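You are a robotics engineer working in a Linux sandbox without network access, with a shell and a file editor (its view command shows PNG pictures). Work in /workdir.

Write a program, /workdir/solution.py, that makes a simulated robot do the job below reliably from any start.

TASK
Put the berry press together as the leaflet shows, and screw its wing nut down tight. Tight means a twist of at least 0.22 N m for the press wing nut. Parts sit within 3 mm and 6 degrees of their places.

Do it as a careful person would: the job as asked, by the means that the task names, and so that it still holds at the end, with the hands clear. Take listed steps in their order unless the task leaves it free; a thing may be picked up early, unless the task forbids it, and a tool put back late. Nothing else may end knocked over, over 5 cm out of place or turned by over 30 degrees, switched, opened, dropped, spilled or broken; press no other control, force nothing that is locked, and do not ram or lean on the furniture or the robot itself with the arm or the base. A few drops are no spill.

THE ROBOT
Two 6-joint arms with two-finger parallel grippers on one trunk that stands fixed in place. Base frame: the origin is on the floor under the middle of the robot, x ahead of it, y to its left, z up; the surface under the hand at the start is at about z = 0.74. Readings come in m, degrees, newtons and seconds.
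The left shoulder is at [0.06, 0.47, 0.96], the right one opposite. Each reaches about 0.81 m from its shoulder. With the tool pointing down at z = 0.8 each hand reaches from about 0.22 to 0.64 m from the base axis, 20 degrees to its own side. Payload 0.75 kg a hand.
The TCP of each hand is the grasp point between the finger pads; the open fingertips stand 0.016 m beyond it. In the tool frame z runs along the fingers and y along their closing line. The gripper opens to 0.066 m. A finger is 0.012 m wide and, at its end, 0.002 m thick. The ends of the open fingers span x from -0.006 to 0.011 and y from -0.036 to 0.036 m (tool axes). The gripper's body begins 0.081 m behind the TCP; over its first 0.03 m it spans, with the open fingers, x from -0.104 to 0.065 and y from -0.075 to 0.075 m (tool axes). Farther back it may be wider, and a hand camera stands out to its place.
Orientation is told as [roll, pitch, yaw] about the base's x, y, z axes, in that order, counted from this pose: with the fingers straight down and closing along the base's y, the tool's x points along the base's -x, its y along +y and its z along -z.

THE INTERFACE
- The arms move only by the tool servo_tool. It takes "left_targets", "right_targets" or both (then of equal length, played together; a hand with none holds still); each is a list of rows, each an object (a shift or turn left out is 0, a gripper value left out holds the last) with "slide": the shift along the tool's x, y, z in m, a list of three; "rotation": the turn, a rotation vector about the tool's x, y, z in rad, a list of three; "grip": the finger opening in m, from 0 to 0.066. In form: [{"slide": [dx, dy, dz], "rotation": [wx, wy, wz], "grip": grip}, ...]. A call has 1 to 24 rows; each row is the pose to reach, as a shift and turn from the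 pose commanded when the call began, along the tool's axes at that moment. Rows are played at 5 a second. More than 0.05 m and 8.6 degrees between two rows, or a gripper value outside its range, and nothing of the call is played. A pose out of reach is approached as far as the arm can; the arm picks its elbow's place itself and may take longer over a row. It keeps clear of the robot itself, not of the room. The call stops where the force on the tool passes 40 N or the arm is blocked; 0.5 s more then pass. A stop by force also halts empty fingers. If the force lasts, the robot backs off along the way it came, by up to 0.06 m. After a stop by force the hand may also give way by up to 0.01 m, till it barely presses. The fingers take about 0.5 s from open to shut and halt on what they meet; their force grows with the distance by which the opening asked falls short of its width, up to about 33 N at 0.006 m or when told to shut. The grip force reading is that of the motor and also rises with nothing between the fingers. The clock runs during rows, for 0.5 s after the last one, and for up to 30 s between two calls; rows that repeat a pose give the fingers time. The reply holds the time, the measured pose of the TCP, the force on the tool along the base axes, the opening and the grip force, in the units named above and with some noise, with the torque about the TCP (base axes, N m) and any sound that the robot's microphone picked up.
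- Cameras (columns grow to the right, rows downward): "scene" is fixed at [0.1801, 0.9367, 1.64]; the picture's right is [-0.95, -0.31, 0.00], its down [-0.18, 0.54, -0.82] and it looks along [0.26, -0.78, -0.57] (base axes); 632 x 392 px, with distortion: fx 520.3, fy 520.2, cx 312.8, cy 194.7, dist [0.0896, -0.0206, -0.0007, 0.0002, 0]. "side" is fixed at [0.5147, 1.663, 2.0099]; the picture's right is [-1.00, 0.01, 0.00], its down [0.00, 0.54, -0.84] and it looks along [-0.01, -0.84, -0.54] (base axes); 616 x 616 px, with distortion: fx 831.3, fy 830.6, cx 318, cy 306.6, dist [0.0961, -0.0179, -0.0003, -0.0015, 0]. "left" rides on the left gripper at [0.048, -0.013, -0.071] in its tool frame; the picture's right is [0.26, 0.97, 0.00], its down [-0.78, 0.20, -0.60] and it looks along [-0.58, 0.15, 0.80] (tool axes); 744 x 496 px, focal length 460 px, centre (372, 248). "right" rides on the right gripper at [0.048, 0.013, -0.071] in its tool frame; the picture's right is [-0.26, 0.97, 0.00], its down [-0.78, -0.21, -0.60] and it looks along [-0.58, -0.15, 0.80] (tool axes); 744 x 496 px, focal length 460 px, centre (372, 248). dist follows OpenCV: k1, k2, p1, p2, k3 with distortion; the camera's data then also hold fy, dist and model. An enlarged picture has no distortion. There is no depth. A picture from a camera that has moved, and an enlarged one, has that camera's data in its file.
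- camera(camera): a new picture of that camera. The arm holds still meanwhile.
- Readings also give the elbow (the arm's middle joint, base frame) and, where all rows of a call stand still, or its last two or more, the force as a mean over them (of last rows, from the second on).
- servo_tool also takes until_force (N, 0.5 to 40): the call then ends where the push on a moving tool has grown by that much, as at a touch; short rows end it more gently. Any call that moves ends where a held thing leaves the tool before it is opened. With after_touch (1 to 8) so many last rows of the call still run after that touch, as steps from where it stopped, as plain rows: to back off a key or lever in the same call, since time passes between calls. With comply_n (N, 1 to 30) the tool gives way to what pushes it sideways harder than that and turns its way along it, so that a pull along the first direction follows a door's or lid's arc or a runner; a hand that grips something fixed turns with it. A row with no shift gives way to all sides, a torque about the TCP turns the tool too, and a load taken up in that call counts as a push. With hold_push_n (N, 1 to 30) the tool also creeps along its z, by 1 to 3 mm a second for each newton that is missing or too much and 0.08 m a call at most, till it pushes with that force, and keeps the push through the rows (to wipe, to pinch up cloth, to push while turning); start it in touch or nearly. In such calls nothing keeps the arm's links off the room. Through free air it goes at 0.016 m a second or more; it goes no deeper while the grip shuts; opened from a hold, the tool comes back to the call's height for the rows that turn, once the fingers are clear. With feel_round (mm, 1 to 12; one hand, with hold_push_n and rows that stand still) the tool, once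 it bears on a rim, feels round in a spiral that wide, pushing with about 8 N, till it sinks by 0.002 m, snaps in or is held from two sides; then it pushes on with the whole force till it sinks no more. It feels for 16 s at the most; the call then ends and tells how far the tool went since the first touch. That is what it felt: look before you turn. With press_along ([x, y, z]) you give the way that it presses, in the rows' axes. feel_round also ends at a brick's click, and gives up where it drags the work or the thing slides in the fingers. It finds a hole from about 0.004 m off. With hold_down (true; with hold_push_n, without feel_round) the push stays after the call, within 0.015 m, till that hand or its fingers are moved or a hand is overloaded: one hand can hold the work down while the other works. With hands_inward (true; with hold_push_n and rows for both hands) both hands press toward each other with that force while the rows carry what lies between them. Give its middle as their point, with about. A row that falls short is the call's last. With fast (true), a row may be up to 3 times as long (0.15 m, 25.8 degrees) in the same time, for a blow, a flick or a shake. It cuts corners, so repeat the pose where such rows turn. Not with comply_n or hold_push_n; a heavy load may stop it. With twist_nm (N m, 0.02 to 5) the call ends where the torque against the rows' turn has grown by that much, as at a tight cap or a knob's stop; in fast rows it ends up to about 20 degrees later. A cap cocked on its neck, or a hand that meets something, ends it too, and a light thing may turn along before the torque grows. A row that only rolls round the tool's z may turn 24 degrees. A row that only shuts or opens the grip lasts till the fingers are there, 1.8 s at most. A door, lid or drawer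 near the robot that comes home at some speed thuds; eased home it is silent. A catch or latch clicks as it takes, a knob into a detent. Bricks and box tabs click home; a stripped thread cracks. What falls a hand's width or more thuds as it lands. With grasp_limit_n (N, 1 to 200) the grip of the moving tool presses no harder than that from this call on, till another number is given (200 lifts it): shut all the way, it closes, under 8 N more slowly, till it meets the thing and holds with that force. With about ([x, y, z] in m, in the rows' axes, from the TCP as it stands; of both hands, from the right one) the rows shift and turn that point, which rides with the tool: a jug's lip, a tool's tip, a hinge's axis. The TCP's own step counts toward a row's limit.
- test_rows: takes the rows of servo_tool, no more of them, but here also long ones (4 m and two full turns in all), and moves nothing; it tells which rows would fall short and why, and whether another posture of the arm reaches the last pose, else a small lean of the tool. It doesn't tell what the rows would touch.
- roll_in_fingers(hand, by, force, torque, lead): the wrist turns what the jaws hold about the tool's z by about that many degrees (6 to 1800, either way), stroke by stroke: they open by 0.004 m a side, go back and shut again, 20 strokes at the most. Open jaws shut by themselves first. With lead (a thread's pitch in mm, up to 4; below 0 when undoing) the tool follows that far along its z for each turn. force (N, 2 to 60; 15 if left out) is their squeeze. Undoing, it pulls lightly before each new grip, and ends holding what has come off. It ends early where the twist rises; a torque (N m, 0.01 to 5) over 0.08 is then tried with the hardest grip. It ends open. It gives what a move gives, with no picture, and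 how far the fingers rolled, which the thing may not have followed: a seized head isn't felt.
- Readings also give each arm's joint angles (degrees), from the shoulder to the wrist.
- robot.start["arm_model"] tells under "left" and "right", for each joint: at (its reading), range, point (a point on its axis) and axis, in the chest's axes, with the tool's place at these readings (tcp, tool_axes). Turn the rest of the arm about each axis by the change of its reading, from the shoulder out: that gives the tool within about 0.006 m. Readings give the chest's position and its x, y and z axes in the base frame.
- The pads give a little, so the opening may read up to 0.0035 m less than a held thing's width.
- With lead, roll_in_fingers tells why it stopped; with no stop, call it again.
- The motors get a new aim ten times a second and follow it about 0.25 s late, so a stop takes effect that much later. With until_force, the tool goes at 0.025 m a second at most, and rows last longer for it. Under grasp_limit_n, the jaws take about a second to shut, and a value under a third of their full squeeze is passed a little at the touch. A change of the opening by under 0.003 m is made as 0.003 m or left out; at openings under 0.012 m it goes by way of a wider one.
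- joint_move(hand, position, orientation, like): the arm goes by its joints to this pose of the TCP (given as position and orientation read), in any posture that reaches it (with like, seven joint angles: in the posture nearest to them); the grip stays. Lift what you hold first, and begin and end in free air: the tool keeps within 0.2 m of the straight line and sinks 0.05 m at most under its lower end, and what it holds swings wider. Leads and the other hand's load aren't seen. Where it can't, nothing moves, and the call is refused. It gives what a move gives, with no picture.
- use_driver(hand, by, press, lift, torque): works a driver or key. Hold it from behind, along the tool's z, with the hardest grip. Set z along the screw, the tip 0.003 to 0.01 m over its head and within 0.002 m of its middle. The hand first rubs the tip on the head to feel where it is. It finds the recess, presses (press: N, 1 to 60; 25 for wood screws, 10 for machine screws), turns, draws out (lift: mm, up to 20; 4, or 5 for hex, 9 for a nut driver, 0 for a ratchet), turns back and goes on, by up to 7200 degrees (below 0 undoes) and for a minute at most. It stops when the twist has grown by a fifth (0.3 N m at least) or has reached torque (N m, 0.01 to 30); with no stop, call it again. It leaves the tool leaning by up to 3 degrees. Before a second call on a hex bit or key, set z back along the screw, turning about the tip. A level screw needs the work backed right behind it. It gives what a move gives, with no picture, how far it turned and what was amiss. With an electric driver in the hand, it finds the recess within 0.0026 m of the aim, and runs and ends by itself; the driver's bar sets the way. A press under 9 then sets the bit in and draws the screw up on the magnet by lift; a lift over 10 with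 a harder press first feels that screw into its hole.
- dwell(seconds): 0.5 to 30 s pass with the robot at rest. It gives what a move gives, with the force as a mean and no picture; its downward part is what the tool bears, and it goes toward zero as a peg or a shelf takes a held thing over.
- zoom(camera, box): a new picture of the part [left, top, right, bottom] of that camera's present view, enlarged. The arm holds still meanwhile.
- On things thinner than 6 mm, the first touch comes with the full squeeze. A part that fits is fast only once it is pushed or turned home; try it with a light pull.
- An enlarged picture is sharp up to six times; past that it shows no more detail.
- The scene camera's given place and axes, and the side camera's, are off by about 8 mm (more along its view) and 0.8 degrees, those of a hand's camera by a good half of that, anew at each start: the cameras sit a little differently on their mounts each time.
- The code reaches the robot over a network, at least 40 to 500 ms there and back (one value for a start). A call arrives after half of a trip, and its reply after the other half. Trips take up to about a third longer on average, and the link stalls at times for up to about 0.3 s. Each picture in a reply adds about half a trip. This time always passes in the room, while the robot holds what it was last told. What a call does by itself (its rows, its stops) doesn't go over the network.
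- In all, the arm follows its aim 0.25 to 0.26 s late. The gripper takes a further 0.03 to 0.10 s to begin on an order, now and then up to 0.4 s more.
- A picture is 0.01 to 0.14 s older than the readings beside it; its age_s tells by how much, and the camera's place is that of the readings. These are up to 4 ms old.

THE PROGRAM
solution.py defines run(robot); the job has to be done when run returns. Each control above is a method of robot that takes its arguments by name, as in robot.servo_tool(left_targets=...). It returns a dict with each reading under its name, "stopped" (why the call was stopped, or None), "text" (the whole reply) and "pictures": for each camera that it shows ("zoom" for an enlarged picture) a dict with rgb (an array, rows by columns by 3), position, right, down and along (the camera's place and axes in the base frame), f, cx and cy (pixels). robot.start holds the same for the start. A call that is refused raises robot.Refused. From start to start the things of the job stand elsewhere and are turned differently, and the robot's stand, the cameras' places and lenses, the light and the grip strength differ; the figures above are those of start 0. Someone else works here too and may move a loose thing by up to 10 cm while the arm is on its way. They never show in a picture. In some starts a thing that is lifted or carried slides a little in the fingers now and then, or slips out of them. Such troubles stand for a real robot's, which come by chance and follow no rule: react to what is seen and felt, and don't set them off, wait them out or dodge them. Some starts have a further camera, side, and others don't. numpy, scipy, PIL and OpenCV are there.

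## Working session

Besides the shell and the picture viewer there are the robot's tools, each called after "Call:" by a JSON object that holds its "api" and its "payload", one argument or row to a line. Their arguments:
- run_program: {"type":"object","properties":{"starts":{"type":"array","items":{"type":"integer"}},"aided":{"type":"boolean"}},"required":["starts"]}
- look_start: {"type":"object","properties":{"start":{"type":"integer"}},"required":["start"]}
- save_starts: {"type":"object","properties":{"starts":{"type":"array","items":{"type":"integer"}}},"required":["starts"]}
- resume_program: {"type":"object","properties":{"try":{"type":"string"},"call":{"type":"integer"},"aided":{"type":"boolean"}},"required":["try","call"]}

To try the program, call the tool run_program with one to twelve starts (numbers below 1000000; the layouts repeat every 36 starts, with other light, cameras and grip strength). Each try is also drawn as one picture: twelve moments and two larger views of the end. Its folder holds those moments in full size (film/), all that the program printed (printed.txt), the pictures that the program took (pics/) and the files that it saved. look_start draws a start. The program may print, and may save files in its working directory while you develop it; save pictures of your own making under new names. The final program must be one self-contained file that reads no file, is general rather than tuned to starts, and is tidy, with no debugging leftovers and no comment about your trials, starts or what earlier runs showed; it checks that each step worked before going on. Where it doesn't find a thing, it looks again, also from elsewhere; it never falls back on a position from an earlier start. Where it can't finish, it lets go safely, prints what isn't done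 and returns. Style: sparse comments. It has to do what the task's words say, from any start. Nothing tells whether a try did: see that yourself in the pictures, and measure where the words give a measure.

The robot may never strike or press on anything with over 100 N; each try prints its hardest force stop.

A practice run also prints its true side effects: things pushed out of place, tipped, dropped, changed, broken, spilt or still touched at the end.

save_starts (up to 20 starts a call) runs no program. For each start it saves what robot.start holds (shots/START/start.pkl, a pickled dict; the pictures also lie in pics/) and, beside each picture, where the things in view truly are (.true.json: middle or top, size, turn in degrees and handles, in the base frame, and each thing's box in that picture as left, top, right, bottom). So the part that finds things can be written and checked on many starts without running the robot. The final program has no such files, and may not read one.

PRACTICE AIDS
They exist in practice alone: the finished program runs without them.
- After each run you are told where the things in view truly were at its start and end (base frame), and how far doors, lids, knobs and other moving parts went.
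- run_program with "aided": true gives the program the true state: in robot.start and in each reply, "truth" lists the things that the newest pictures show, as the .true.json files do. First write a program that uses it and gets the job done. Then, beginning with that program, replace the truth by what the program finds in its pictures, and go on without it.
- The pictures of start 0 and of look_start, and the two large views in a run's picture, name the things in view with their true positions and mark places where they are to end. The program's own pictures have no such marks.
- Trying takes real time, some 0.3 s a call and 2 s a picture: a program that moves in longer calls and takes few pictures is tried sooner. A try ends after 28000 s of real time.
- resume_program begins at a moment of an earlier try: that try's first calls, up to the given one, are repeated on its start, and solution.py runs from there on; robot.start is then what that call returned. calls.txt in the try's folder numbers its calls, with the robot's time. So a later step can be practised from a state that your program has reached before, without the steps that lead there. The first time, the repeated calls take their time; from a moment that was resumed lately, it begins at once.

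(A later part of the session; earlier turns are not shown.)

```bash
cd /workdir && cat src/a_core.py src/b_fit.py src/c_shapes.py
```

```text
import copy

import cv2
import numpy as np
from scipy.ndimage import uniform_filter1d
from scipy.sparse.csgraph import dijkstra
from scipy.spatial.transform import Rotation

MM = 0.001
DEG = np.pi / 180
EX, EY, EZ = np.eye(3)


# ---------------------------------------------------------------- rigid poses

def unit(v):
    v = np.asarray(v, float)
    return v / (np.linalg.norm(v, axis=-1, keepdims=True) + 1e-12)


def rot(v):
    return Rotation.from_rotvec(v).as_matrix()


def rotvec(R):
    return Rotation.from_matrix(R).as_rotvec()


def pose(p=(0, 0, 0), R=None):
    T = np.eye(4)
    T[:3, 3] = p
    if R is not None:
        T[:3, :3] = R
    return T


def upright(p, yaw=0.0):
    return pose(p, rot(EZ * yaw))


def inv(T):
    return pose(-T[:3, :3].T @ T[:3, 3], T[:3, :3].T)


def apply(T, P):
    return np.asarray(P, float) @ T[:3, :3].T + T[:3, 3]


def step(d):
    return pose(d[:3], rot(d[3:]))


def gap(A, B):
    """The shift and turn from pose A to pose B, in A's axes."""
    D = inv(A) @ B
    return np.r_[D[:3, 3], rotvec(D[:3, :3])]


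def shifted(T, d):
    return pose(T[:3, 3] + d, T[:3, :3])


def yaw_of(T):
    return np.arctan2(T[1, 0] - T[0, 1], T[0, 0] + T[1, 1])


def tilt_of(T):
    return np.arccos(np.clip(T[2, 2], -1, 1))


def wrap(a, period=2 * np.pi):
    return (a + period / 2) % period - period / 2


def first(option):
    return option[0]


def heading(a):
    return np.array([np.cos(a), np.sin(a), 0.0])


def spread(mm, deg):
    """A pose covariance from standard deviations in mm and degrees."""
    return np.diag(np.r_[np.ones(3) * mm * MM, np.ones(3) * deg * DEG] ** 2 + 1e-14)


class Frame:
    """A pose relative to a parent frame."""

    def __init__(self, T, parent=None):
        self.T, self.parent = np.array(T, float), parent

    @property
    def world(self):
        return self.T if self.parent is None else self.parent.world @ self.T

    def within(self, other):
        return self is other or (self.parent is not None and self.parent.within(other))


# ---------------------------------------------------------------- shapes

class Shape:
    """Edge samples to look for, and the solids that hide what lies behind them."""

    def __init__(self, pitch=2 * MM, halo=0.8 * MM):
        self.pitch, self.halo = pitch, halo
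        self.edges = np.zeros((0, 14))  # point, tangent, two face normals, rounding, weight
        self.hulls = np.zeros((0, 6, 4))
        self.tubes = []
        self.cells = []
        self.low, self.high = np.full(3, np.inf), np.full(3, -np.inf)

    def bound(self, points):
        self.low = np.minimum(self.low, np.min(points, 0))
        self.high = np.maximum(self.high, np.max(points, 0))

    def add(self, P, D, A=(0, 0, 0), B=(0, 0, 0), rounding=0.0, weight=1.0):
        n = len(P)
        cols = [np.broadcast_to(c, (n, 3)) for c in (P, D, A, B)]
        self.edges = np.r_[self.edges, np.c_[(*cols, np.full(n, rounding), np.full(n, weight))]]

    def line(self, a, b, A=(0, 0, 0), B=(0, 0, 0), rounding=0.0, weight=1.0, n=None):
        a, b = np.asarray(a, float), np.asarray(b, float)
        n = n or max(2, int(np.linalg.norm(b - a) / self.pitch + 0.37))
        t = (np.arange(n) + 0.8) / (n + 0.6)
        self.add(a + t[:, None] * (b - a), unit(b - a), A, B, rounding, weight)

    def circle(self, r, z, at=(0, 0), weight=1.0, n=None):
        n = n or max(16, int(2 * np.pi * r / self.pitch + 0.37))
        a = np.arange(n) * 2 * np.pi / n
        c, s, o = np.cos(a), np.sin(a), np.zeros(n)
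        self.add(np.c_[at[0] + r * c, at[1] + r * s, o + z], np.c_[-s, c, o], weight=weight)

    def barrel(self, r, a, b, weight=1.0):
        for side in (r, -r):
            self.line(a, b, rounding=side, weight=weight)

    def tube(self, inner, outer, low, high):
        self.tubes.append((inner, outer, low, high))
        self.bound([(-outer, -outer, low), (outer, outer, high)])

    def wedge(self, corners):
        """A convex solid with eight corners, ordered like those of a 2 x 2 x 2 array."""
        q = np.array(corners, float)
        i, j, k = np.array([(0, 1, 2), (4, 5, 6), (0, 2, 6), (1, 3, 7), (0, 1, 4), (2, 3, 6)]).T
        normals = unit(np.cross(q[j] - q[i], q[k] - q[i]))
        normals *= np.sign((normals * (q[i] - q.mean(0))).sum(1, keepdims=True))
        self.hulls = np.r_[self.hulls, np.c_[normals, (normals @ q.T).max(1)][None]]
        self.cells.append(q.reshape(2, 2, 2, 3))
        self.bound(q)

    def block(self, T, size, rounding=0.0):
        half = np.asarray(size) / 2 - rounding * 0.5
        self.wedge(apply(T, [half * (x, y, z) for x in (-1, 1) for y in (-1, 1) for z in (-1, 1)]))

    def box(self, T, size, rounding=0.0, bottom=1.0, weight=1.0):
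        self.block(T, size, rounding)
        half, R = np.asarray(size) / 2 - rounding, T[:3, :3]
        for k in range(3):
            i, j = (k + 1) % 3, (k + 2) % 3
            for si in (-1, 1):
                for sj in (-1, 1):
                    mid = T[:3, 3] + si * half[i] * R[:, i] + sj * half[j] * R[:, j]
                    low = (i == 2 and si < 0) or (j == 2 and sj < 0)
                    w = weight * (bottom if low else 1.0)
                    if w:
                        self.line(mid - half[k] * R[:, k], mid + half[k] * R[:, k],
                                  si * R[:, i], sj * R[:, j], rounding, w)

    def outline(self, eye):
        """The edge points, tangents and weights as seen from eye (in the shape's frame)."""
        P, D, A, B = (self.edges[:, i:i + 3] for i in (0, 3, 6, 9))
        r, view = self.edges[:, 12:13], eye - P
        view = view - D * (view * D).sum(1, keepdims=True)
        sine = np.minimum(np.abs(r) / (np.linalg.norm(view, axis=1, keepdims=True) + 1e-9), 0.9)
        side = unit(np.cross(D, view))
        corner = unit(A + B)
        flip = np.where((side * corner).sum(1, keepdims=True) < 0, -1, 1) * np.sign(r)
        graze = side * flip * np.sqrt(1 - sine ** 2) + unit(view) * sine
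        crease = ((A * view).sum(1) * (B * view).sum(1) > 0)[:, None]
        return P + np.abs(r) * np.where(crease, corner, graze), D, self.edges[:, 13] * np.where(crease[:, 0], 0.5, 1)

    def hides(self, eye, P, grow=-0.12 * MM):
        """Which sight lines from eye to P (in the shape's frame) pass through the shape."""
        ray = P - eye
        end = 1 - 0.25 * MM / np.linalg.norm(ray, axis=1)
        hit = np.zeros(len(P), bool)
        if len(self.hulls):
            n, d = self.hulls[..., :3].reshape(-1, 3), self.hulls[..., 3].ravel() + grow
            den = (ray @ n.T).astype(np.float32) + np.float32(1e-12)
            t = ((d - n @ eye).astype(np.float32) / den).reshape(len(P), -1, 6)
            front = (den < 0).reshape(t.shape)
            enter = np.maximum(np.where(front, t, -9).max(2), 0.02)
            hit |= (enter < np.minimum(np.where(front, 9, t).min(2), end[:, None])).any(1)
        a, b = (ray[:, :2] ** 2).sum(1) + 1e-14, ray[:, :2] @ eye[:2]

        def chord(r):
            disc = b * b - a * (eye[:2] @ eye[:2] - r * r)
            root = np.sqrt(np.maximum(disc, 0))
            return (-b - root) / a, (-b + root) / a

        for inner, outer, low, high in self.tubes:
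            ta, tb = ((z - eye[2]) / (ray[:, 2] + 1e-12) for z in (low - grow, high + grow))
            t0, t1 = chord(outer + grow)
            t0 = np.maximum(np.maximum(t0, np.minimum(ta, tb)), 0.02)
            t1 = np.minimum(np.minimum(t1, np.maximum(ta, tb)), end)
            u0, u1 = chord(max(inner - grow, 0) if inner else 0)
            hit |= (t0 < t1) & ((t0 < u0) | (t1 > u1))
        return hit

    def distance(self, P):
        """A lower bound on the signed distance of each point from the shape."""
        d = np.full(len(P), np.inf)
        if len(self.hulls):
            planes = self.hulls.reshape(-1, 4).astype(np.float32)
            beyond = planes[:, :3] @ P.T.astype(np.float32) - planes[:, 3:]
            d = beyond.reshape(-1, 6, len(P)).max(1).min(0)
        for inner, outer, low, high in self.tubes:
            dr = np.maximum(inner - r, r - outer) if inner else r - outer
            dz = np.maximum(low - P[:, 2], P[:, 2] - high)
            outside = np.hypot(np.maximum(dr, 0), np.maximum(dz, 0))
            d = np.minimum(d, outside + np.minimum(np.maximum(dr, dz), 0))
        return d

    def skin(self, spacing):
        """Points spread over the shape's surface."""
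        out = []
        for cell in self.cells:
            shares = []
            for axis in range(3):
                length = np.linalg.norm(np.diff(cell, axis=axis), axis=-1).max()
                t = np.linspace(0, 1, int(length / spacing) + 2)
                shares.append(np.c_[1 - t, t])
            grid = np.einsum('ai,bj,ck,ijkx->abcx', *shares, cell)
            face = np.ones(grid.shape[:3], bool)
            face[1:-1, 1:-1, 1:-1] = False
            out.append(grid[face])
        for _, r, low, high in self.tubes:
            a = np.linspace(0, 2 * np.pi, int(2 * np.pi * r / spacing) + 3)[1:]
            for z in np.linspace(low, high, int((high - low) / spacing) + 2):
                out.append(np.c_[r * np.cos(a), r * np.sin(a), np.full(len(a), z)])
        return np.concatenate(out)


class Body:
    def __init__(self, shape, frame):
        self.shape, self.frame = shape, frame


# ---------------------------------------------------------------- pictures

class View:
    """A picture, its camera's frame, the bodies to fit in it, and others that only hide."""

    def __init__(self, picture, frame=None, bodies=(), screens=()):
        rgb = picture['rgb']
        self.f, self.centre = picture['f'], np.array([picture['cx'], picture['cy']]) - 0.5
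        if 'dist' in picture:
            K = np.array([[self.f, 0, self.centre[0]], [0, self.f, self.centre[1]], [0, 0, 1]])
            given = K.copy()
            given[1, 1] = picture.get('fy', self.f)
            rgb = cv2.undistort(rgb, given, np.asarray(picture['dist'], float), None, K)
        self.rgb = rgb
        self.size = np.array(rgb.shape[1::-1])
        self.image = cv2.GaussianBlur(rgb.astype(np.float32), (0, 0), 0.6)
        axes = np.c_[picture['right'], picture['down'], picture['along']]
        self.given = pose(picture['position'], Rotation.from_matrix(axes).as_matrix())
        self.frame = frame or Frame(self.given)
        self.bodies, self.screens = list(bodies), list(screens)

    def project(self, X):
        C = apply(inv(self.frame.world), X)
        depth = np.maximum(C[..., 2], 1e-3)
        return self.centre + self.f * C[..., :2] / depth[..., None], depth

    def inside(self, uv, margin=4):
        return ((uv > margin) & (uv < self.size - 1 - margin)).all(-1)

    def hidden(self, X, own=None):
        eye, out = self.frame.world[:3, 3], np.zeros(len(X), bool)
        for body in self.bodies + self.screens:
            back, shape = inv(body.frame.world), body.shape
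            o, P = apply(back, eye), apply(back, X)
            ends = [(corner - o) / (P - o + 1e-12) for corner in (shape.low - shape.halo, shape.high + shape.halo)]
            near = np.maximum(np.minimum(*ends).max(1), 0) < np.minimum(np.maximum(*ends).min(1), 1)
            todo = np.flatnonzero(near & ~out)
            if len(todo):
                grow = -0.12 * MM if body is own else shape.halo if body in self.screens else 0.0
                out[todo] = shape.hides(o, P[todo], grow)
        return out

    def edges(self, body, keep=None, whole=False):
        """Visible edge samples: their indices, places, pixels, normals, weights and gains."""
        W, cam = body.frame.world, self.frame.world
        P, D, w = body.shape.outline(apply(inv(W), cam[:3, 3]))
        X, D = apply(W, P), D @ W[:3, :3].T
        uv, depth = self.project(X)
        along = (self.project(X + D * 1e-4)[0] - uv) * (body.shape.pitch / 1e-4)
        length = np.linalg.norm(along, axis=1)
        if keep is None:
            keep = np.flatnonzero((whole | self.inside(uv)) & (depth > 0.02) & (length > 0.5 * (not whole)))
            keep = keep[~self.hidden(X[keep], body)]
        X, uv, depth, along = X[keep], uv[keep], depth[keep], unit(along[keep])
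        normal = np.c_[-along[:, 1], along[:, 0]]
        gain = np.c_[normal * self.f, -(normal * (uv - self.centre)).sum(1)] / depth[:, None]
        return keep, X, uv, normal, w[keep] * np.minimum(length[keep] / 4, 1), gain @ cam[:3, :3].T

    def profiles(self, uv, normal, reach):
        """Edge strength across each sample, at whole pixel offsets from -reach to reach."""
        s = np.arange(-reach - 1, reach + 2, dtype=np.float32)
        total = 0
        for t in (-2, -1, 0, 1, 2):
            x = uv[:, :1] + normal[:, :1] * s + normal[:, 1:] * t
            y = uv[:, 1:] + normal[:, 1:] * s - normal[:, :1] * t
            total = total + cv2.remap(self.image, x.astype(np.float32), y.astype(np.float32),
                                      cv2.INTER_LINEAR, borderMode=cv2.BORDER_REPLICATE)
        level = uniform_filter1d(total, 11, axis=1, mode='nearest')[:, 1:-1] + 5 * 40
        slope = (total[:, 2:] - total[:, :-2]) / (2 * level)
        grey = slope.mean(2)
        return np.sqrt(grey ** 2 + 1.5 * ((slope - grey[..., None]) ** 2).sum(2))


# ---------------------------------------------------------------- fitting shapes to pictures

class Fit:
    """Moves free frames, each with a prior covariance, till the bodies' edges meet the pictures'."""

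    def __init__(self, views, free):
        self.views, self.frames = views, list(free)
        self.prior = [f.T.copy() for f in self.frames]
        self.info = np.zeros((6 * len(free),) * 2)
        for i, f in enumerate(self.frames):
            self.info[6 * i:6 * i + 6, 6 * i:6 * i + 6] = np.linalg.inv(free[f])
        self.cov = np.linalg.inv(self.info)
        self.support = {}

    def offset(self):
        return np.concatenate([gap(T, f.T) for T, f in zip(self.prior, self.frames)])

    def move(self, d):
        for i, f in enumerate(self.frames):
            f.T = f.T @ step(d[6 * i:6 * i + 6])

    def sample(self, reach):
        rows, self.groups, n = [], [], 0
        for view in self.views:
            for body in view.bodies:
                _, X, uv, normal, w, gain = view.edges(body)
                if len(X) < 4:
                    continue
                J = np.zeros((len(X), len(self.info)))
                for i, f in enumerate(self.frames):
                    sign = int(body.frame.within(f)) - int(view.frame.within(f))
                    if sign:
                        R, o = f.world[:3, :3], f.world[:3, 3]
                        J[:, 6 * i:6 * i + 6] = sign * np.c_[gain @ R, np.cross(X - o, gain) @ R]
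                rows.append((J, w, view.profiles(uv, normal, reach)))
                self.groups.append((view, body, slice(n, n + len(X))))
                n += len(X)
        return [np.concatenate(c) for c in zip(*rows)] if rows else None

    @staticmethod
    def peaks(E):
        """Where each profile has a crest, to a fraction of a pixel, and how clear it is."""
        left, mid, right = E[:, :-2], E[:, 1:-1], E[:, 2:]
        crest = (mid >= left) & (mid > right)
        where = np.arange(1, E.shape[1] - 1) - E.shape[1] // 2
        where = where + np.clip(0.5 * (left - right) / (left - 2 * mid + right - 1e-9), -0.5, 0.5)
        floor = max(0.012, 1.6 * np.percentile(E, 30))
        return where, np.where(crest, np.clip((mid - floor) / (mid + 1.5 * floor), 0, 1), 0)

    def search(self, reach, tries=400, rounds=7, seed=0):
        """A randomised search within reach pixels for the pose that explains the most edges."""
        got = self.sample(reach + 1)
        if got is None:
            return
        J, w, E = got
        rng, off = np.random.default_rng(seed), self.offset()
        doubts = self.doubts(J)
        telling = np.minimum(4 * doubts / min(reach, doubts.max()), 1) ** 2
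        pick = rng.permutation(np.flatnonzero(rng.random(len(J)) < telling))[:900]
        J, w = J[pick], w[pick] * min(1, 500 / w[pick].sum())
        clear = self.peaks(E[pick])[1].astype(np.float32)
        rows = np.arange(len(J)) * (2 * reach + 3) + reach + 1

        def smoothed(width):
            k = np.arange(-int(3 * width) - 1, int(3 * width) + 2)
            out = np.zeros_like(clear)
            wide = np.pad(clear, ((0, 0), (-k[0], k[-1])))
            for i, g in enumerate(np.exp(-0.5 * (k / width) ** 2)):
                np.maximum(out, wide[:, i:i + clear.shape[1]] * np.float32(g), out=out)
            mean = out.mean(1, keepdims=True)
            return np.pad((out - mean) * w[:, None], ((0, 0), (1, 1))).ravel()

        def score(D, table):
            at = np.clip(np.rint(D @ J.T), -reach - 1, reach + 1).astype(np.int32) + rows
            return table[at].sum(1) - 1.0 * (((D + off) @ self.info) * (D + off)).sum(1)

        M = J.T @ J / len(J)

        def draw(n, pixels):
            L = np.linalg.cholesky(np.linalg.inv(self.info + M / pixels ** 2))
            return rng.standard_normal((n, len(off))) @ L.T

        width = max(reach / 7, 1.2)
        D = np.r_[np.zeros((1, len(off))), draw(3 * tries, reach / 3), draw(tries, reach / 6)]
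        for _ in range(rounds):
            best = D[np.argsort(-score(D, smoothed(width)))[:tries // 12]]
            D = np.r_[best, np.repeat(best, 12, 0) + draw(12 * len(best), 0.55 * width)]
            width = max(0.75 * width, 1.0)
        self.move(D[np.argmax(score(D, smoothed(1.0)))])

    def polish(self, widths=(2.5, 1.6, 1.1, 0.8)):
        got = self.sample(int(2 * widths[0]) + 2)
        if got is None:
            return
        J, w, E = got
        where, clear = self.peaks(E)
        d, off = np.zeros(len(self.info)), self.offset()
        for width in np.repeat(widths, 3):
            miss = where - (J @ d)[:, None]
            like = clear * np.exp(-0.5 * (miss / width) ** 2)
            total = like.sum(1)
            k = w * total / (total + 0.12)
            for _, _, part in self.groups:
                k[part] /= np.sqrt(1 + k[part].sum() / 150)
            H = (J.T * k) @ J + self.info
            pull = (like * miss).sum(1) / (total + 1e-9)
            d += np.linalg.solve(H, J.T @ (k * pull) - self.info @ (d + off))
        self.move(d)
        self.cov = np.linalg.inv(H)
        met = (clear * (np.abs(where - (J @ d)[:, None]) < 1.0)).max(1) > 0.1
        self.support = {(view, body): (float(w[part] @ met[part] / w[part].sum()), w[part].sum())
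                        for view, body, part in self.groups}

    def doubts(self, J):
        """How many pixels the edges may lie from where they are expected."""
        return 3 * np.sqrt((J @ self.cov * J).sum(1))

    def run(self, reach=None, seed=0):
        if reach is None:
            got = self.sample(1)
            reach = min(max([np.percentile(self.doubts(got[0][part]), 80) for *_, part in self.groups], default=0), 90)
        while reach > 5:
            self.search(int(reach), seed=seed)
            reach /= 3.5
        self.polish()
        self.polish((1.2, 0.8))
        return self

    def share(self, body=None, view=None):
        """The share of the expected edges that was found, and their amount."""
        got = [v for (a, b), v in self.support.items() if body in (None, b) and view in (None, a)]
        amount = sum(n for _, n in got)
        return (sum(s * n for s, n in got) / amount if amount else 0.0), amount

    def covariance(self, frame):
        i = 6 * self.frames.index(frame)
        return self.cov[i:i + 6, i:i + 6]


class Finder:
    """Looks for a shape anywhere on a plane in one view, by the direction of its edges."""

    WAYS = 8

    def __init__(self, view, slack):
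        self.view = view
        level = 8 * (cv2.blur(view.image, (11, 11)) + 40)
        gx, gy = (cv2.Sobel(view.image, -1, i, 1 - i) / level for i in (1, 0))
        strength = []
        for a in np.arange(self.WAYS) * np.pi / self.WAYS:
            slope = gx * np.float32(np.cos(a)) + gy * np.float32(np.sin(a))
            grey = slope.mean(2)
            strength.append(np.sqrt(grey ** 2 + 1.5 * ((slope - grey[..., None]) ** 2).sum(2)))
        floor = max(0.012, 1.6 * np.percentile(strength[0], 30))
        size = 2 * int(slack + 0.5) + 1
        disc = cv2.getStructuringElement(cv2.MORPH_ELLIPSE, (size, size))
        maps = []
        for s, across in zip(strength, np.roll(strength, self.WAYS // 2, 0)):
            clear = np.clip((s - floor) / (s + 1.5 * floor), 0, 1) * (s * s / (s * s + across ** 2 + 1e-9)) ** 3
            near = cv2.GaussianBlur(cv2.dilate(clear.astype(np.float32), disc), (0, 0), 0.5 * slack)
            maps.append(np.pad(near - 0.7 * cv2.blur(near, (7 * size, 7 * size)), 1))
        self.maps = np.array(maps)

    def scores(self, shape, T, shifts, samples=120):
        view = self.view
        bare = copy.copy(view)
        bare.bodies, bare.screens = [Body(shape, Frame(T))], []
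        _, X, _, normal, w, _ = bare.edges(bare.bodies[0], whole=True)
        if len(X) < 10:
            return np.zeros(len(shifts))
        pick = np.random.default_rng(0).permutation(len(X))[:samples]
        way = np.rint(np.arctan2(normal[pick, 1], normal[pick, 0]) * self.WAYS / np.pi).astype(int) % self.WAYS
        back = inv(view.frame.world)
        C = apply(back, X[pick]).astype(np.float32) + (shifts @ back[:3, :3].T).astype(np.float32)[:, None]
        scale = view.f / np.maximum(C[..., 2], 1e-3)
        u, v = (np.clip(C[..., i] * scale + view.centre[i] + 1.5, 0, view.size[i] + 1).astype(int) for i in (0, 1))
        return self.maps[way, v, u] @ w[pick] / w[pick].sum()

    def best(self, shape, rests, middle, radius, spacing, count=4):
        """The likeliest poses in sight: each of rests, shifted on the plane to within radius of middle."""
        tile = np.arange(-10, 10) * spacing
        shifts = np.stack(np.meshgrid(tile, tile, [0.0]), -1).reshape(-1, 3)
        n, found = int(radius / (20 * spacing) + 0.5), []
        for i, j in np.ndindex(2 * n + 1, 2 * n + 1):
            d = np.array([i - n, j - n, 0]) * 20 * spacing
            centres = middle + d + shifts + apply(rests[0], (shape.low + shape.high) / 2)
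            uv, depth = self.view.project(centres)
            inside = (np.linalg.norm(d + shifts, axis=1) < radius) & (depth > 0.05) & self.view.inside(uv)
            inside[inside] = ~self.view.hidden(centres[inside])
            if inside.any():
                for rest in rests:
                    T = shifted(rest, middle + d)
                    scores = self.scores(shape, T, shifts[inside])
                    found.append((scores.max(), shifted(T, shifts[inside][scores.argmax()])))
        chosen = []
        for score, T in sorted(found, key=lambda item: -item[0]):
            if all((np.abs(gap(T, other)) > [4 * spacing] * 3 + [0.3] * 3).any() for _, other in chosen):
                chosen.append((score, T))
            if len(chosen) == count:
                break
        return chosen


# ---------------------------------------------------------------- the things (sizes in mm)

TABLE = 0.74
SOCKET_RADIUS, FLOOR, SOCKET_TOP, ROD_TOP = 56 * MM, 40 * MM, 54.2 * MM, 205 * MM
PLATE_SEAT, BLOCK_SEAT, COLLAR_SEAT, NUT_SEAT = np.array([60, 145, 177, 188]) * MM
STAVE = np.array([30, 10, 110]) * MM
RACK_FLOOR, RACK_TOP = 8 * MM, 20 * MM
RACK_SLOTS = [(i * 48 * MM, j * 64 * MM) for j in (1, 0, -1) for i in (-1, 0, 1)]
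LUG_RADIUS, LUG_TOP, HOOP_LEDGE = 59.8 * MM, 36.5 * MM, 15.8 * MM
FINGERTIP = np.array([3.3, 0, 18]) * MM


def mm(*values):
    return np.array(values, float) * MM


def base_shape():
    s = Shape(2.5 * MM)
    s.box(pose(mm(0, 0, 5.4)), mm(199.8, 210.1, 10.8), 1.5 * MM, bottom=0.3)
    for x in (-87.1, 87.1):
        for y in (-92, 92):
            s.circle(4 * MM, 13.6 * MM, mm(x, y))
    for r, z, w in ((84.7, 53.1, 1), (80.7, 53.1, 1), (84.7, 41.2, 1), (80.7, 40, 0.3), (3.9, 205, 1)):
        s.circle(r * MM, z * MM, weight=w)
    s.tube(*mm(80.7, 84.7, 41.2, 53.1))
    s.tube(*mm(0, 82.7, 37, 40))
    s.tube(*mm(0, 5.85, 40, 203))
    s.barrel(5.85 * MM, mm(0, 0, 40), mm(0, 0, 203))
    s.block(pose(mm(-96, 0, 43.5)), mm(24, 9, 9))
    for k in range(9):
        T = upright((0, 0, 0), np.pi + k * 40 * DEG)
        for r, half, z, w in ((45.9, 16.7, 54.2, 1), (66.1, 18.3, 54.2, 1), (45.9, 16.7, 40, 0.4),
                              (50.5, 15.5, 52.6, 0.7), (61.4, 15.5, 52.6, 0.7)):
            s.line(apply(T, mm(r, -half, z)), apply(T, mm(r, half, z)), weight=w)
        for y in (-1, 1):
            s.line(apply(T, mm(50.5, y * 15.5, 52.6)), apply(T, mm(61.4, y * 15.5, 52.6)), weight=0.7)
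            s.line(apply(T, mm(52.5, y * 18.3, 54.2)), apply(T, mm(66.1, y * 18.3, 54.2)), weight=0.7)
            s.block(T @ pose(mm(56, y * 16.9, 46.3)), mm(11, 2.8, 12.6))
        s.block(T @ pose(mm(48.2, 0, 46.3)), mm(4.6, 33.4, 12.6))
        s.block(T @ pose(mm(63.7, 0, 46.3)), mm(4.7, 36.6, 12.6))
    return s


def rack_shape(full=False):
    s = Shape(2.5 * MM)
    s.box(pose(mm(0, 0, 3.9)), mm(132.1, 190.3, 7.7), 1.5 * MM, bottom=0.4)
    for x, y in RACK_SLOTS:
        s.box(pose([x, y, 14 * MM]), mm(21.8, 36.7, 12), bottom=0.3, weight=0.7)
        if full:
            s.box(pose([x, y, RACK_FLOOR + STAVE[2] / 2]), STAVE[[1, 0, 2]], bottom=0)
    return s


def stave_shape():
    s = Shape(1.5 * MM)
    s.box(pose([0, 0, STAVE[2] / 2]), mm(30.1, 9.9, 110), 0.8 * MM)
    return s


def turned_shape(steps, bevel=0.0):
    s, low = Shape(1.5 * MM), 0.0
    if bevel:
        s.circle((steps[0][0] - bevel) * MM, 0, weight=0.6)
        s.tube(*mm(6.6, steps[0][0] - bevel, 0, bevel))
        low = bevel * MM
    for r, z in np.array(steps) * MM:
        s.circle(r, z)
        s.circle(r, low, weight=0.4)
        s.barrel(r, [0, 0, low], [0, 0, z])
        s.tube(6.6 * MM, r, low, z)
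        low = z
    s.circle(6.6 * MM, low)
    return s


def ring_shape(r, height, bevel):
    s = Shape(1.5 * MM)
    for radius, inset, w in ((r - bevel, 0, 1), (r, bevel, 0.6 * bevel), (8.65, 0, 0.6), (6.6, 2, 1)):
        for z in (inset, height - inset) if w else ():
            s.circle(radius * MM, z * MM, weight=w)
    s.barrel(r * MM, mm(0, 0, bevel), mm(0, 0, height - bevel))
    for inner, outer, inset in ((8.65, r - bevel, 0), (8.65, r, bevel), (6.6, r, 2)):
        s.tube(*mm(inner, outer, inset, height - inset))
    return s


def hoop_shape():
    s = Shape(2 * MM)
    for r, z, w in ((68.3, 0, 1), (68.3, 18.8, 1), (51.8, 18.8, 1), (51.8, 15.8, 0.6), (65.2, 0, 0.4)):
        s.circle(r * MM, z * MM, weight=w)
    s.barrel(68.3 * MM, mm(0, 0, 0), mm(0, 0, 18.8))
    s.tube(*mm(65.2, 68.3, 0, 18.8))
    s.tube(*mm(51.8, 68.3, 15.8, 18.8))
    for x in (-LUG_RADIUS, LUG_RADIUS):
        s.box(pose([x, 0, 27.6 * MM]), mm(5.9, 23.9, 17.6), 1.5 * MM, bottom=0, weight=1.5)
    return s


def nut_shape():
    s = Shape(1 * MM)
    for r, z in ((13.7, 0), (11.95, 18), (6.2, 18)):
        s.circle(r * MM, z * MM)
    for side in (1, -1):
        s.line(mm(0, 0, 0), mm(0, 0, 18), rounding=side * np.linspace(13.6, 12.05, 16) * MM, n=16)
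    for k in range(3):
        s.tube(*mm(6.2, 13.1 - 0.58 * k, 6 * k, 6 * k + 6))
    wing = ((12.6, 4.95), (29.6, 14.3), (33.5, 25.8), (28.2, 34.9), (17.95, 32.55), (10.4, 18))
    for side in (1, -1):
        for y in (-2.65, 2.65):
            for (x0, z0), (x1, z1) in zip(wing, wing[1:]):
                s.line(mm(side * x0, y, z0), mm(side * x1, y, z1), weight=0.7)
        for corners in ((0, 1, 5, 4), (1, 2, 4, 3)):
            s.wedge([mm(side * wing[i][0], y, wing[i][1]) for y in (-2.45, 2.45) for i in corners])
    return s


def finger_shape(side):
    """One finger, in the tool's axes, with the jaws shut."""
    def at(x, z, outer=0):
        f = (18.05 - z) / 53.05
        return mm(x, side * (0.37 + 4.36 * f + outer * (1.6 + 18 * f)), z)

    s = Shape(1 * MM)
    s.line(at(8.41, 18.05), at(-1.72, 18.05))
    s.line(at(8.41, 18.05, 1), at(19.19, -35, 1))
    s.line(at(-1.72, 18.05), at(-19.12, -35))
    for a, b in (((8.41, 18.05), (19.19, -35)), ((2.41, -0.34), (9.66, -35)), ((2.41, -0.34), (-9.13, -35))):
        s.line(at(*a), at(*b), weight=0.5)
    s.wedge([at(x, z, o) for o in (0, 1)
              for x, z in ((8.41, 18.05), (-1.72, 18.05), (19.8, -38), (-20.1, -38))])
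    for (w0, z0), (w1, z1) in (((20.5, -37), (29.5, -45)), ((29.5, -45), (30.5, -58)), ((30, -58), (18, -80))):
        s.wedge([mm(x, side * y, z) for y in (4.8, 28) for x, z in ((w0, z0), (-w0, z0), (w1, z1), (-w1, z1))])
    return s


def palm_shape():
    s = Shape()
    for side in (-1, 1):
        s.wedge([mm(x * half, side * y, z) for y, half in ((0, 35), (76, 22)) for x in (-1, 1) for z in (-80, -104)])
    s.block(pose(mm(0, 0, -165)), mm(72, 72, 130))
    s.block(pose(mm(-55, 0, -125)), mm(44, 36, 36))
    s.wedge([mm(x, y, z) for y in (-24, 24) for x, z in ((-105, -80), (-66, -99), (-124, -117), (-85, -137))])
    return s


def link_shape(length):
    s = Shape(halo=12 * MM)
    s.block(pose([0, 0, length / 2]), [0.09, 0.08, length + 0.06])
    return s
```

```bash
cd /workdir && cat src/d_arm.py src/e_hand.py src/f_space.py
```

```text
# ---------------------------------------------------------------- arm geometry

DOWN = np.diag([-1.0, 1.0, -1.0])


def leaning(towards, tilt):
    """The tool's axes when it points down, leaning by tilt towards a compass angle."""
    return rot(EZ * towards) @ rot(-EY * tilt) @ DOWN


def about(axis, angles):
    """Rotation matrices about the y (1) or z (2) axis."""
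    i, j = (2, 0) if axis == 1 else (0, 1)
    R = np.zeros(np.shape(angles) + (3, 3))
    R[..., axis, axis] = 1
    R[..., i, i] = R[..., j, j] = np.cos(angles)
    R[..., j, i] = np.sin(angles)
    R[..., i, j] = -R[..., j, i]
    return R


def between(A, B, n):
    """n poses on the straight way from A (left out) to B."""
    d = gap(A, B)
    return np.array([A @ step(d * (i + 1) / n) for i in range(n)])


def read_pose(reply, hand):
    R = Rotation.from_euler('xyz', reply[hand + '_orientation'], degrees=True).as_matrix()
    return pose(reply[hand + '_position'], R @ DOWN)


class Chain:
    """One arm's kinematics. Joints: swing, shoulder, elbow, forearm roll, wrist, tool roll."""

    def __init__(self, model, chest):
        self.use = [i for i, axis in enumerate(model['axis']) if np.any(axis)]
        self.shoulder, elbow, wrist = (np.array(model['point'])[self.use] + chest)[[1, 2, 4]]
        tool = pose(model['tcp'] + chest, np.array(model['tool_axes']).T)
        ends = [self.shoulder, elbow, wrist, tool[:3, 3]]
        self.upper, self.fore, self.hand = np.linalg.norm(np.diff(ends, axis=0), axis=1)
        q = self.inverse(tool)
        self.signs = np.sign((self.axes(q)[1] * np.array(model['axis'])[self.use]).sum(1))
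        self.zero = q - self.signs * np.radians(model['at'])[self.use]
        self.limits = np.sort(self.zero + self.signs * np.radians(model['range'])[self.use].T, axis=0)
        self.limits[0, 2] = 14 * DEG  # short of the stretched elbow
        self.limits[0, 4] = 10 * DEG  # short of the straight wrist

    def links(self, q):
        """The poses of upper arm, forearm and tool."""
        swing = about(2, q[..., 0])
        R = [swing @ about(1, q[..., 1]), swing @ about(1, q[..., 1] + q[..., 2])]
        R.append(R[1] @ about(2, q[..., 3]) @ about(1, q[..., 4]) @ about(2, q[..., 5]))
        elbow = self.shoulder + self.upper * R[0][..., 2]
        tcp = elbow + self.fore * R[1][..., 2] + self.hand * R[2][..., 2]
        T = np.zeros((3,) + q.shape[:-1] + (4, 4))
        T[..., 3, 3] = 1
        for i, p in enumerate((self.shoulder, elbow, tcp)):
            T[i, ..., :3, :3], T[i, ..., :3, 3] = R[i], p
        return T

    def forward(self, q):
        return self.links(q)[2]

    def axes(self, q):
        upper, fore, tool = self.links(q)
        wrist = tool[:3, 3] - self.hand * tool[:3, 2]
        points = [self.shoulder, self.shoulder, fore[:3, 3], wrist, wrist, wrist]
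        pitch = fore[:3, :3] @ about(2, q[3])[:, 1]
        return np.array(points), np.array([EZ, upper[:3, 1], upper[:3, 1], fore[:3, 2], pitch, tool[:3, 2]])

    def jacobian(self, q):
        """The TCP's shift and turn per joint, in the base's axes."""
        points, axes = self.axes(q)
        return np.r_[np.cross(axes, self.forward(q)[:3, 3] - points).T, axes.T]

    def inverse(self, T):
        """The joints for a pose; beyond reach, the elbow's angle comes out below zero."""
        w = T[..., :3, 3] - self.hand * T[..., :3, 2] - self.shoulder
        cosine = ((w * w).sum(-1) - self.upper ** 2 - self.fore ** 2) / (2 * self.upper * self.fore)
        bend = np.arccos(np.clip(cosine, -1, 1))
        swing = np.arctan2(w[..., 1], w[..., 0])
        lift = (np.arctan2(np.hypot(w[..., 0], w[..., 1]), w[..., 2])
                - np.arctan2(self.fore * np.sin(bend), self.upper + self.fore * np.cos(bend)))
        W = np.swapaxes(about(2, swing) @ about(1, lift + bend), -1, -2) @ T[..., :3, :3]
        return np.stack([swing, lift, np.where(cosine > 1, 1 - cosine, bend),
                         np.arctan2(W[..., 1, 2], W[..., 0, 2]), np.arccos(np.clip(W[..., 2, 2], -1, 1)),
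                         np.arctan2(W[..., 2, 1], -W[..., 2, 0])], -1)

    def room(self, q):
        """How far the joints are from their nearest limit."""
        return np.minimum(q - self.limits[0], self.limits[1] - q).min(-1)


class ArmError:
    """A Kalman filter for how far the tool truly lies from where the motors read it.

    State: joint offsets, their slopes, a tool offset, a shift, and a local remainder.
    """

    LOCAL = np.r_[np.full(3, 0.7 * MM), np.full(3, 0.15 * DEG)]

    def __init__(self, chain):
        self.chain, self.x = chain, np.zeros(27)
        self.middle = np.array([0, 45, 60, 0, 50, 0]) * DEG
        self.P = np.diag(np.r_[np.array([1, 1.2, 1.2, 1.5, 2.5, 2]) * DEG, np.full(6, 0.006),
                               np.full(3, 2 * MM), np.full(3, 0.5 * DEG), np.full(3, 14 * MM),
                               self.LOCAL] ** 2)
        self.last = None

    def joints(self, q):
        return q + self.x[:6] + self.x[6:12] * (q - self.middle)

    def tool_offset(self):
        return step(self.x[12:18] + self.x[21:])

    def true(self, q):
        T = self.chain.forward(self.joints(q)) @ self.tool_offset()
        T[..., :3, 3] += self.x[18:21]
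        return T

    def solve(self, T):
        """The joint readings at which the tool truly stands at T."""
        T = np.array(T)
        T[..., :3, 3] -= self.x[18:21]
        q = self.chain.inverse(T @ inv(self.tool_offset()))
        return (q - self.x[:6] + self.x[6:12] * self.middle) / (1 + self.x[6:12])

    def gain(self, q):
        Rt = self.true(q)[:3, :3].T
        J = np.kron(np.eye(2), Rt) @ self.chain.jacobian(self.joints(q))
        return np.c_[J, J * (q - self.middle), np.eye(6), np.r_[Rt, np.zeros((3, 3))], np.eye(6)]

    def travel(self, q):
        if self.last is not None:
            keep = np.exp(-np.linalg.norm((q - self.last) * [1, 1, 1, 0.5, 0.5, 0.5]) / 0.8)
            scale = np.r_[np.ones(21), np.full(6, keep)]
            self.x, self.P = self.x * scale, self.P * np.outer(scale, scale)
            self.P[21:, 21:] += np.diag(self.LOCAL ** 2) * (1 - keep ** 2)
        self.last = q

    def covariance(self, q):
        H = self.gain(q)
        return H @ self.P @ H.T + spread(0.25, 0.06)

    def learn(self, q, T, cov):
        """Takes in a fitted tool pose, whose fit began from covariance(q)."""
        S = self.covariance(q)
        K = self.P @ self.gain(q).T @ np.linalg.inv(S)
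        self.x = self.x + K @ gap(self.true(q), T)
        self.P = self.P - K @ (S - cov) @ K.T


class Friction:
    """Learns how each joint trails its aim: a sag and a dead band, both growing with its load.

    State: four terms for each joint, then the weight in the hand.
    """

    STIFFNESS = np.array([90, 380, 370, 60, 60, 17])

    def __init__(self, chain):
        self.chain = chain
        self.x = np.array([0, 0, 0.28, 0, 0, 2.2, 0.35, 0.7, 0, 1.7, 0.3, 0.4,
                           0, 0, 0.18, 0, 0, 0, 0.22, 0, 0, 0, 0.28, 0, 0]) * DEG
        self.P = np.diag(np.r_[np.tile(np.array([0.1, 0.4, 0.1, 0.25]) * DEG, 6), 0] ** 2)

    def load(self, weight):
        self.P[24] = self.P[:, 24] = 0
        self.x[24], self.P[24, 24] = weight, (0.5 * weight) ** 2

    def yielding(self, q):
        """How far each joint gives under a newton of weight."""
        return -self.chain.jacobian(q)[2] / self.STIFFNESS

    def levers(self, q):
        upper, fore, hand = np.sin(q[1]), np.sin(q[1] + q[2]), np.sin(q[1] + q[2] + q[4] * np.cos(q[3]))
        return np.array([0, 0.3 * upper + 0.25 * fore + 0.07 * hand, 0.3 * fore + 0.1 * hand,
                         0.3 * np.sin(q[3]) * np.sin(q[4]) * fore, 0.3 * hand, 0])

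    def band(self, q):
        """Each joint rests within half of aim + sag."""
        x, lever = self.x[:24].reshape(6, 4).T, self.levers(q)
        sag = x[0] + x[1] * lever + (self.x[24] * self.yielding(q) if self.x[24] else 0)
        return sag, np.maximum(x[2] + x[3] * np.abs(lever), 0.05 * DEG)

    def rest(self, q, aim):
        sag, half = self.band(q)
        return np.clip(q, aim + sag - half, aim + sag + half)

    def learn(self, q, way, lag, travelled, turning):
        drift = np.r_[np.tile(np.array([0.05, 0.05, 0.04, 0.03]) * DEG, 6), 0] ** 2
        self.P += np.diag(drift) * min(travelled + 0.03, 1)
        used, lever = np.flatnonzero(way), self.levers(q)
        if len(used):
            terms = np.c_[np.ones(6), lever, -way, -way * np.abs(lever)]
            H = np.c_[(np.eye(6)[:, :, None] * terms).reshape(6, 24), self.yielding(q)][used]
            back = np.linalg.inv(self.chain.jacobian(q))[used]
            noise = back @ spread(0.4, 0.13 if turning else 0.035) @ back.T + np.eye(len(used)) * (0.04 * DEG) ** 2
            K = self.P @ H.T @ np.linalg.inv(H @ self.P @ H.T + noise)
            self.x += K @ np.clip(lag[used] - H @ self.x, -0.7 * DEG, 0.7 * DEG)
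            self.P -= K @ H @ self.P

    def slide(self, q, aim, lever, shift):
        """The aim's turn-free shift that moves a point, lever from the TCP, by shift."""
        sag, half = self.band(q)
        J = self.chain.jacobian(q)
        point, joints = J[:3] + np.cross(J[3:].T, lever).T, np.linalg.inv(self.chain.jacobian(aim))[:, :3]
        ways = np.array(list(np.ndindex((3,) * 6))) - 1
        moving = point * np.abs(ways)[:, None]
        A, b = moving @ joints, shift - np.einsum('nij,nj->ni', moving, aim + sag - ways * half - q)
        At = np.swapaxes(A, 1, 2)
        slides = np.linalg.solve(At @ A + 1e-3 * np.eye(3), At @ b[..., None])[..., 0]
        moves = self.rest(q, aim + slides @ joints.T) - q
        cost = (((moves @ point.T - shift) * [1, 1, 0.5]) ** 2).sum(1) + 4e-4 * (slides ** 2).sum(1)
        return slides[np.argmin(cost + 3e-4 * ((moves @ J[3:].T) ** 2).sum(1))]


# ---------------------------------------------------------------- a hand

OPEN = 0.066
FINGERS = {side: finger_shape(side) for side in (1, -1)}
PALM = palm_shape()


class Trouble(Exception):
    """A step did not work."""


class Stopped(Trouble):
    """The robot broke off a move."""


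class Lost(Trouble):
    """A thing is not where it was last seen."""


class Hand:
    def __init__(self, robot, name, listeners):
        self.robot, self.name, self.listeners = robot, name, listeners
        start = robot.start
        self.chain = Chain(start['arm_model'][name], np.array(start['chest position']))
        self.error, self.friction = ArmError(self.chain), Friction(self.chain)
        self.tool = Frame(np.eye(4))
        first = View(start['pictures'][name])
        self.given_mount, self.lens_data = inv(read_pose(start, name)) @ first.given, (first.f, first.size, first.centre)
        self.camera = Frame(self.given_mount, self.tool)
        self.fingers = [Body(FINGERS[side], Frame(np.eye(4), self.tool)) for side in (1, -1)]
        self.lens = Shape()
        self.lens.block(self.given_mount @ pose(mm(0, 0, -9)), mm(19, 19, 19))
        self.links = [Body(link_shape(length), Frame(np.eye(4))) for length in (self.chain.upper, self.chain.fore)]
        self.bodies = self.fingers + self.links + [Body(PALM, self.tool), Body(self.lens, self.tool)]
        self.finger_skin = [np.r_[FINGERS[side].skin(0.012), FINGERS[side].edges[::3, :3]] for side in (1, -1)]
        self.palm_skin = np.r_[PALM.skin(0.016), self.lens.skin(0.01)]
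        upper, fore = (body.shape.skin(0.05) for body in self.links)
        self.link_skin = [upper[upper[:, 2] > 0.15], fore]
        self.held, self.hold, self.aim = None, None, None
        listeners.append(self)
        self.hear(start)

    def hear(self, reply):
        self.angles = reply[self.name + '_joint angles']
        self.width = reply[self.name + '_gripper_width']
        self.squeeze = reply[self.name + '_finger_force']
        self.force = np.array(reply[self.name + '_force'])
        self.torque = np.array(reply[self.name + '_ft_torque'])
        for finger, side in zip(self.fingers, (1, -1)):
            finger.frame.T = pose(EY * side * self.width / 2)
        self.read(read_pose(reply, self.name))

    def read(self, T):
        self.q = self.chain.inverse(T)
        self.error.travel(self.q)
        self.refresh()

    def refresh(self):
        self.tool.T = self.error.true(self.q)
        for link, T in zip(self.links, self.chain.links(self.q)):
            link.frame.T = T

    def bodies_at(self, T):
        """Stand-ins for the hand's bodies with the tool at T."""
        links = zip(self.links, self.chain.links(self.error.solve(T)))
        return ([Body(link.shape, Frame(F)) for link, F in links]
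                + [Body(b.shape, Frame(T @ inv(self.tool.T) @ b.frame.world)) for b in self.bodies if b not in self.links])

    def call(self, control, **arguments):
        try:
            reply = getattr(self.robot, control)(**arguments)
        except self.robot.Refused as refusal:
            raise Trouble('the %s arm refused a move: %s' % (self.name, refusal))
        for hand in self.listeners:
            hand.hear(reply)
        return reply

    def picture(self):
        picture = self.robot.camera(camera=self.name)['pictures'][self.name]
        view = View(picture, self.camera)
        self.read(view.given @ inv(self.given_mount))
        return view

    def anchor(self):
        """A joint move on the spot, after which it is sure what the arm is aimed at."""
        q = self.q - self.friction.band(self.q)[0]
        T = self.chain.forward(q)
        like = np.array(self.angles, float)
        like[self.chain.use] = np.degrees((q - self.chain.zero) * self.chain.signs)
        angles = Rotation.from_matrix(T[:3, :3] @ DOWN).as_euler('xyz', degrees=True)
        reply = self.call('joint_move', hand=self.name, position=T[:3, 3].tolist(),
                          orientation=angles.tolist(), like=like.tolist())
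        if reply['stopped']:
            raise Stopped('the %s arm was stopped: %s' % (self.name, reply['stopped']))
        self.aim = T

    def play(self, aims, grip=None, **options):
        """Plays aim poses as rows; rows that turn are played less exactly than those that only shift."""
        rows, last = [], self.aim
        for T in aims:
            d = gap(last, T)
            n = int(max(np.linalg.norm(d[:3]) / 0.045, np.linalg.norm(d[3:]) / (8 * DEG))) + 1
            rows.extend(between(last, T, n))
            last = T
        for i in range(0, len(rows), 24):
            moves = np.round([gap(self.aim, T) for T in rows[i:i + 24]], 8)
            targets = [dict(slide=d[:3].tolist(), rotation=d[3:].tolist()) for d in moves]
            if grip is not None:
                targets[0]['grip'] = float(np.clip(grip, 0, OPEN))
            stopped = self.call('servo_tool', **{self.name + '_targets': targets}, **options)['stopped']
            if stopped:
                self.aim = self.chain.forward(self.q - self.friction.band(self.q)[0])
                raise Stopped('the %s arm was stopped: %s' % (self.name, stopped))
            self.aim = self.aim @ step(moves[-1])

    def follow(self, path, free=True, relax=True, **options):
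        """Follows joint readings, aiming ahead of each joint by its friction."""
        start, last, aims = self.q, self.q, []
        for q in path:
            sag, half = self.friction.band(q)
            way = np.clip((q - last) * len(path) / (0.3 * DEG), -1, 1)
            if not aims:
                aims.append(last - sag + 0.7 * way * half)
            aims.append(q - sag + way * half)
            last = q
        self.play(self.chain.forward(np.array(aims + aims[-1:] + [last - sag] * relax)), **options)
        if free:
            way = np.fix(way) * (way * (self.q - start) > 0.3 * DEG)
            self.friction.learn(self.q, way, self.q - aims[-1], np.linalg.norm(self.q - start), True)

    def glide(self, T, pace=0.006, **options):
        """Moves the tool straight to T, by pace metres a row."""
        d = gap(self.tool.T, T)
        n = int(max(np.linalg.norm(d[:3]), 0.15 * np.linalg.norm(d[3:])) / pace) + 1
        path = self.error.solve(between(self.tool.T, T, n))
        if self.chain.room(path).min() < min(-3 * DEG, self.chain.room(self.q) - DEG):
            raise Trouble('out of the %s arm\'s reach' % self.name)
        self.follow(path, **options)

    def slide(self, target, point=(0, 0, 0), pace=0.004, free=True):
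        """Brings a point of the tool straight to target with no turn of the aim."""
        start, origin = self.q, apply(self.tool.T, point)
        n = int(np.linalg.norm(target - origin) / pace) + 1
        q, aims = start, [self.aim]
        for i in range(n):
            T, aim = self.error.true(q), self.chain.inverse(aims[-1])
            wanted = origin + (target - origin) * (i + 1) / n - apply(T, point)
            aims.append(shifted(aims[-1], self.friction.slide(q, aim, T[:3, :3] @ point, wanted)))
            before, q = q, self.friction.rest(q, self.chain.inverse(aims[-1]))
        self.play(aims[1:] + aims[-1:])
        if free:
            moved = (self.q - start) * (np.abs(self.q - start) > 0.15 * DEG) * (n == 1)
            way = np.sign(np.where(np.abs(q - before) > 0.01 * DEG, q - before, moved))
            self.friction.learn(self.q, way, self.q - self.chain.inverse(self.aim), np.linalg.norm(self.q - start), False)

    def settle(self, target, point=(0, 0, 0), within=0.6 * MM, height=1.5 * MM, tries=6):
        for _ in range(tries):
            miss = target - apply(self.tool.T, point)
            if np.hypot(*miss[:2]) < within and abs(miss[2]) < height:
                return
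            self.slide(target - EZ * miss[2] * (abs(miss[2]) < 0.6 * height), point)

    def lower(self, target, point, pace, slack=0.0, push=12 * MM):
        """Lowers a point of the tool along the plumb line to target; tells how far above it that ended."""
        extra, bias = 0.0, np.zeros(3)
        while True:
            miss = target - apply(self.tool.T, point)
            height, aside = -miss[2], miss * [1, 1, 0]
            if height < 0.8 * MM or extra > (push if height > 2.5 * MM else 3 * MM):
                return height
            spared = aside * min(1, slack / (np.linalg.norm(aside) + 1e-9))
            bias = np.clip(0.8 * bias + 0.5 * (aside - spared), -2.5 * MM, 2.5 * MM)
            down = min(pace, height + 0.5 * MM)
            self.slide(target + bias - 0.5 * spared + EZ * (height - down - extra), point, free=False)
            gone = height - (apply(self.tool.T, point) - target)[2]
            extra = max(extra + np.clip(down - gone, -6 * MM, 2.5 * MM) * (not 0.6 * down < gone < down), 0)

    def lift(self, height):
        """Rises straight up, out of whatever guides the held thing."""
        point = self.held.frame.T[:3, 3] if self.held else np.zeros(3)
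        start = apply(self.tool.T, point)
        self.relax()
        for z in np.linspace(0, height, int(height / 0.012) + 2)[1:]:
            self.slide(start + EZ * z, point, free=False)

    def relax(self):
        """Aims at where the arm stands, so that it neither presses nor creeps."""
        self.play([self.chain.forward(self.q - self.friction.band(self.q)[0])])

    def holding(self):
        return self.held is not None and self.width > max(self.hold.width - 5 * MM, 1.5 * MM)

    def grip(self, width, rows=4):
        self.play([self.aim] * rows, width)
        return self.width


# ---------------------------------------------------------------- free space and paths

class Space:
    """Distances between one moving hand and everything else."""

    FAR = 0.04

    def __init__(self, hand, obstacles, table, width=None, load=None):
        self.hand, self.table = hand, table
        self.obstacles = [(body.shape, inv(body.frame.world)) for body in obstacles]
        width = hand.width if width is None else width
        fingers = [skin + EY * side * width / 2 for skin, side in zip(hand.finger_skin, (1, -1))]
        self.points = np.concatenate(fingers + [hand.palm_skin] + ([] if load is None else [load]))

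    def measure(self, T, points):
        X = points @ np.swapaxes(T[:, :3, :3], 1, 2) + T[:, None, :3, 3]
        low, high = X.min(1), X.max(1)
        least = np.minimum(low[:, 2] - self.table, self.FAR)
        middle, radius = (low + high) / 2, np.linalg.norm(high - low, axis=1) / 2
        for shape, back in self.obstacles:
            c = apply(back, middle)
            off = np.linalg.norm(c - np.clip(c, shape.low, shape.high), axis=1)
            rows = np.flatnonzero(off < radius + self.FAR)
            if len(rows):
                P = apply(back, X[rows])
                i, j = np.nonzero(((P > shape.low - self.FAR) & (P < shape.high + self.FAR)).all(2))
                if len(i):
                    np.minimum.at(least, rows[i], shape.distance(P[i, j]))
        return least

    def clearance(self, Q):
        Q = np.atleast_2d(Q)
        least = self.measure(self.hand.error.true(Q), self.points)
        for T, skin in zip(self.hand.chain.links(Q), self.hand.link_skin):
            least = np.minimum(least, self.measure(T, skin))
        return least

    def rate(self, poses):
        """The least joint room and clearance over tool poses that follow one another."""
        Q = self.hand.error.solve(poses)
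        room = self.hand.chain.room(Q).min()
        if room < 0 or (len(Q) > 1 and np.abs(np.diff(Q, axis=0)).max() > 2):
            return min(room, -1e-3), -1.0
        return room, self.clearance(Q).min()

    def length(self, a, b):
        d = np.abs(b - a)
        return np.linalg.norm(d * [0.6, 0.6, 0.45, 0.13, 0.25, 0.12], axis=-1)

    def passable(self, a, b, need):
        n = int(self.length(a, b) / 0.014) + 2
        Q = a + np.linspace(0, 1, n)[:, None] * (b - a)
        return all((self.clearance(part) > need(part)).all() for part in (Q[2::4], Q) if len(part))

    def route(self, goal):
        """Joint waypoints to goal by a lazily checked road map, or None."""
        start, error, rng = self.hand.q, self.hand.error, np.random.default_rng(0)
        ends = np.array([start, goal])
        tight = self.clearance(ends) - 1.5 * MM

        def need(Q):
            return np.minimum(margin, np.min([c + 0.12 * self.length(e, Q) for c, e in zip(tight, ends)], 0))

        for count, margin in ((50, 0.018), (120, 0.011), (250, 0.005)):
            if self.passable(start, goal, need):
                return [goal]
            poses = [shifted(T, EZ * up - T[:3, 2] * back) for T in error.true(ends)
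                     for up, back in ((0, 0.04), (0.04, 0), (0.03, 0.03), (0.02, 0.08))]
            for _ in range(count):
                share = rng.choice([0, 0, 1, 1, rng.random()])
                T = error.true(start + share * (goal - start))
                inward = unit((self.hand.chain.shoulder - T[:3, 3]) * [1, 1, 0])
                d = EZ * rng.uniform(0, 0.2) + inward * rng.uniform(0, 0.15) * rng.integers(2)
                poses.append(shifted(T, d + rng.normal(0, 0.0003 * count, 3) * rng.integers(2)))
            nodes = error.solve(poses)
            nodes = nodes[self.hand.chain.room(nodes) > 2 * DEG]
            nodes = np.r_[ends, nodes[self.clearance(nodes) > need(nodes)]] if len(nodes) else ends
            cost = self.length(nodes[:, None], nodes[None]) + 0.04
            cost[0, 1] = cost[1, 0] = np.inf
            checked = set()
            for _ in range(4 * count):
                total, before = dijkstra(cost, indices=1, return_predecessors=True)
                if np.isinf(total[0]):
                    break
                way = [0]
                while way[-1] != 1:
                    way.append(before[way[-1]])
                for i, j in zip(way, way[1:]):
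                    if (i, j) not in checked and not self.passable(nodes[i], nodes[j], need):
                        cost[i, j] = cost[j, i] = np.inf
                        break
                    checked.add((i, j))
                else:
                    return list(nodes[way[1:]])
        return None

    def travel(self, route, opening=None, pace=0.03):
        hand = self.hand
        for q in route:
            n = int(1.3 * self.length(hand.q, q) / pace) + 2
            t = np.linspace(0, 1, n + 1)[1:, None]
            eased = 0.4 * t + 0.6 * t * t * (3 - 2 * t)
            hand.follow(hand.q + eased * (q - hand.q), grip=opening)
```

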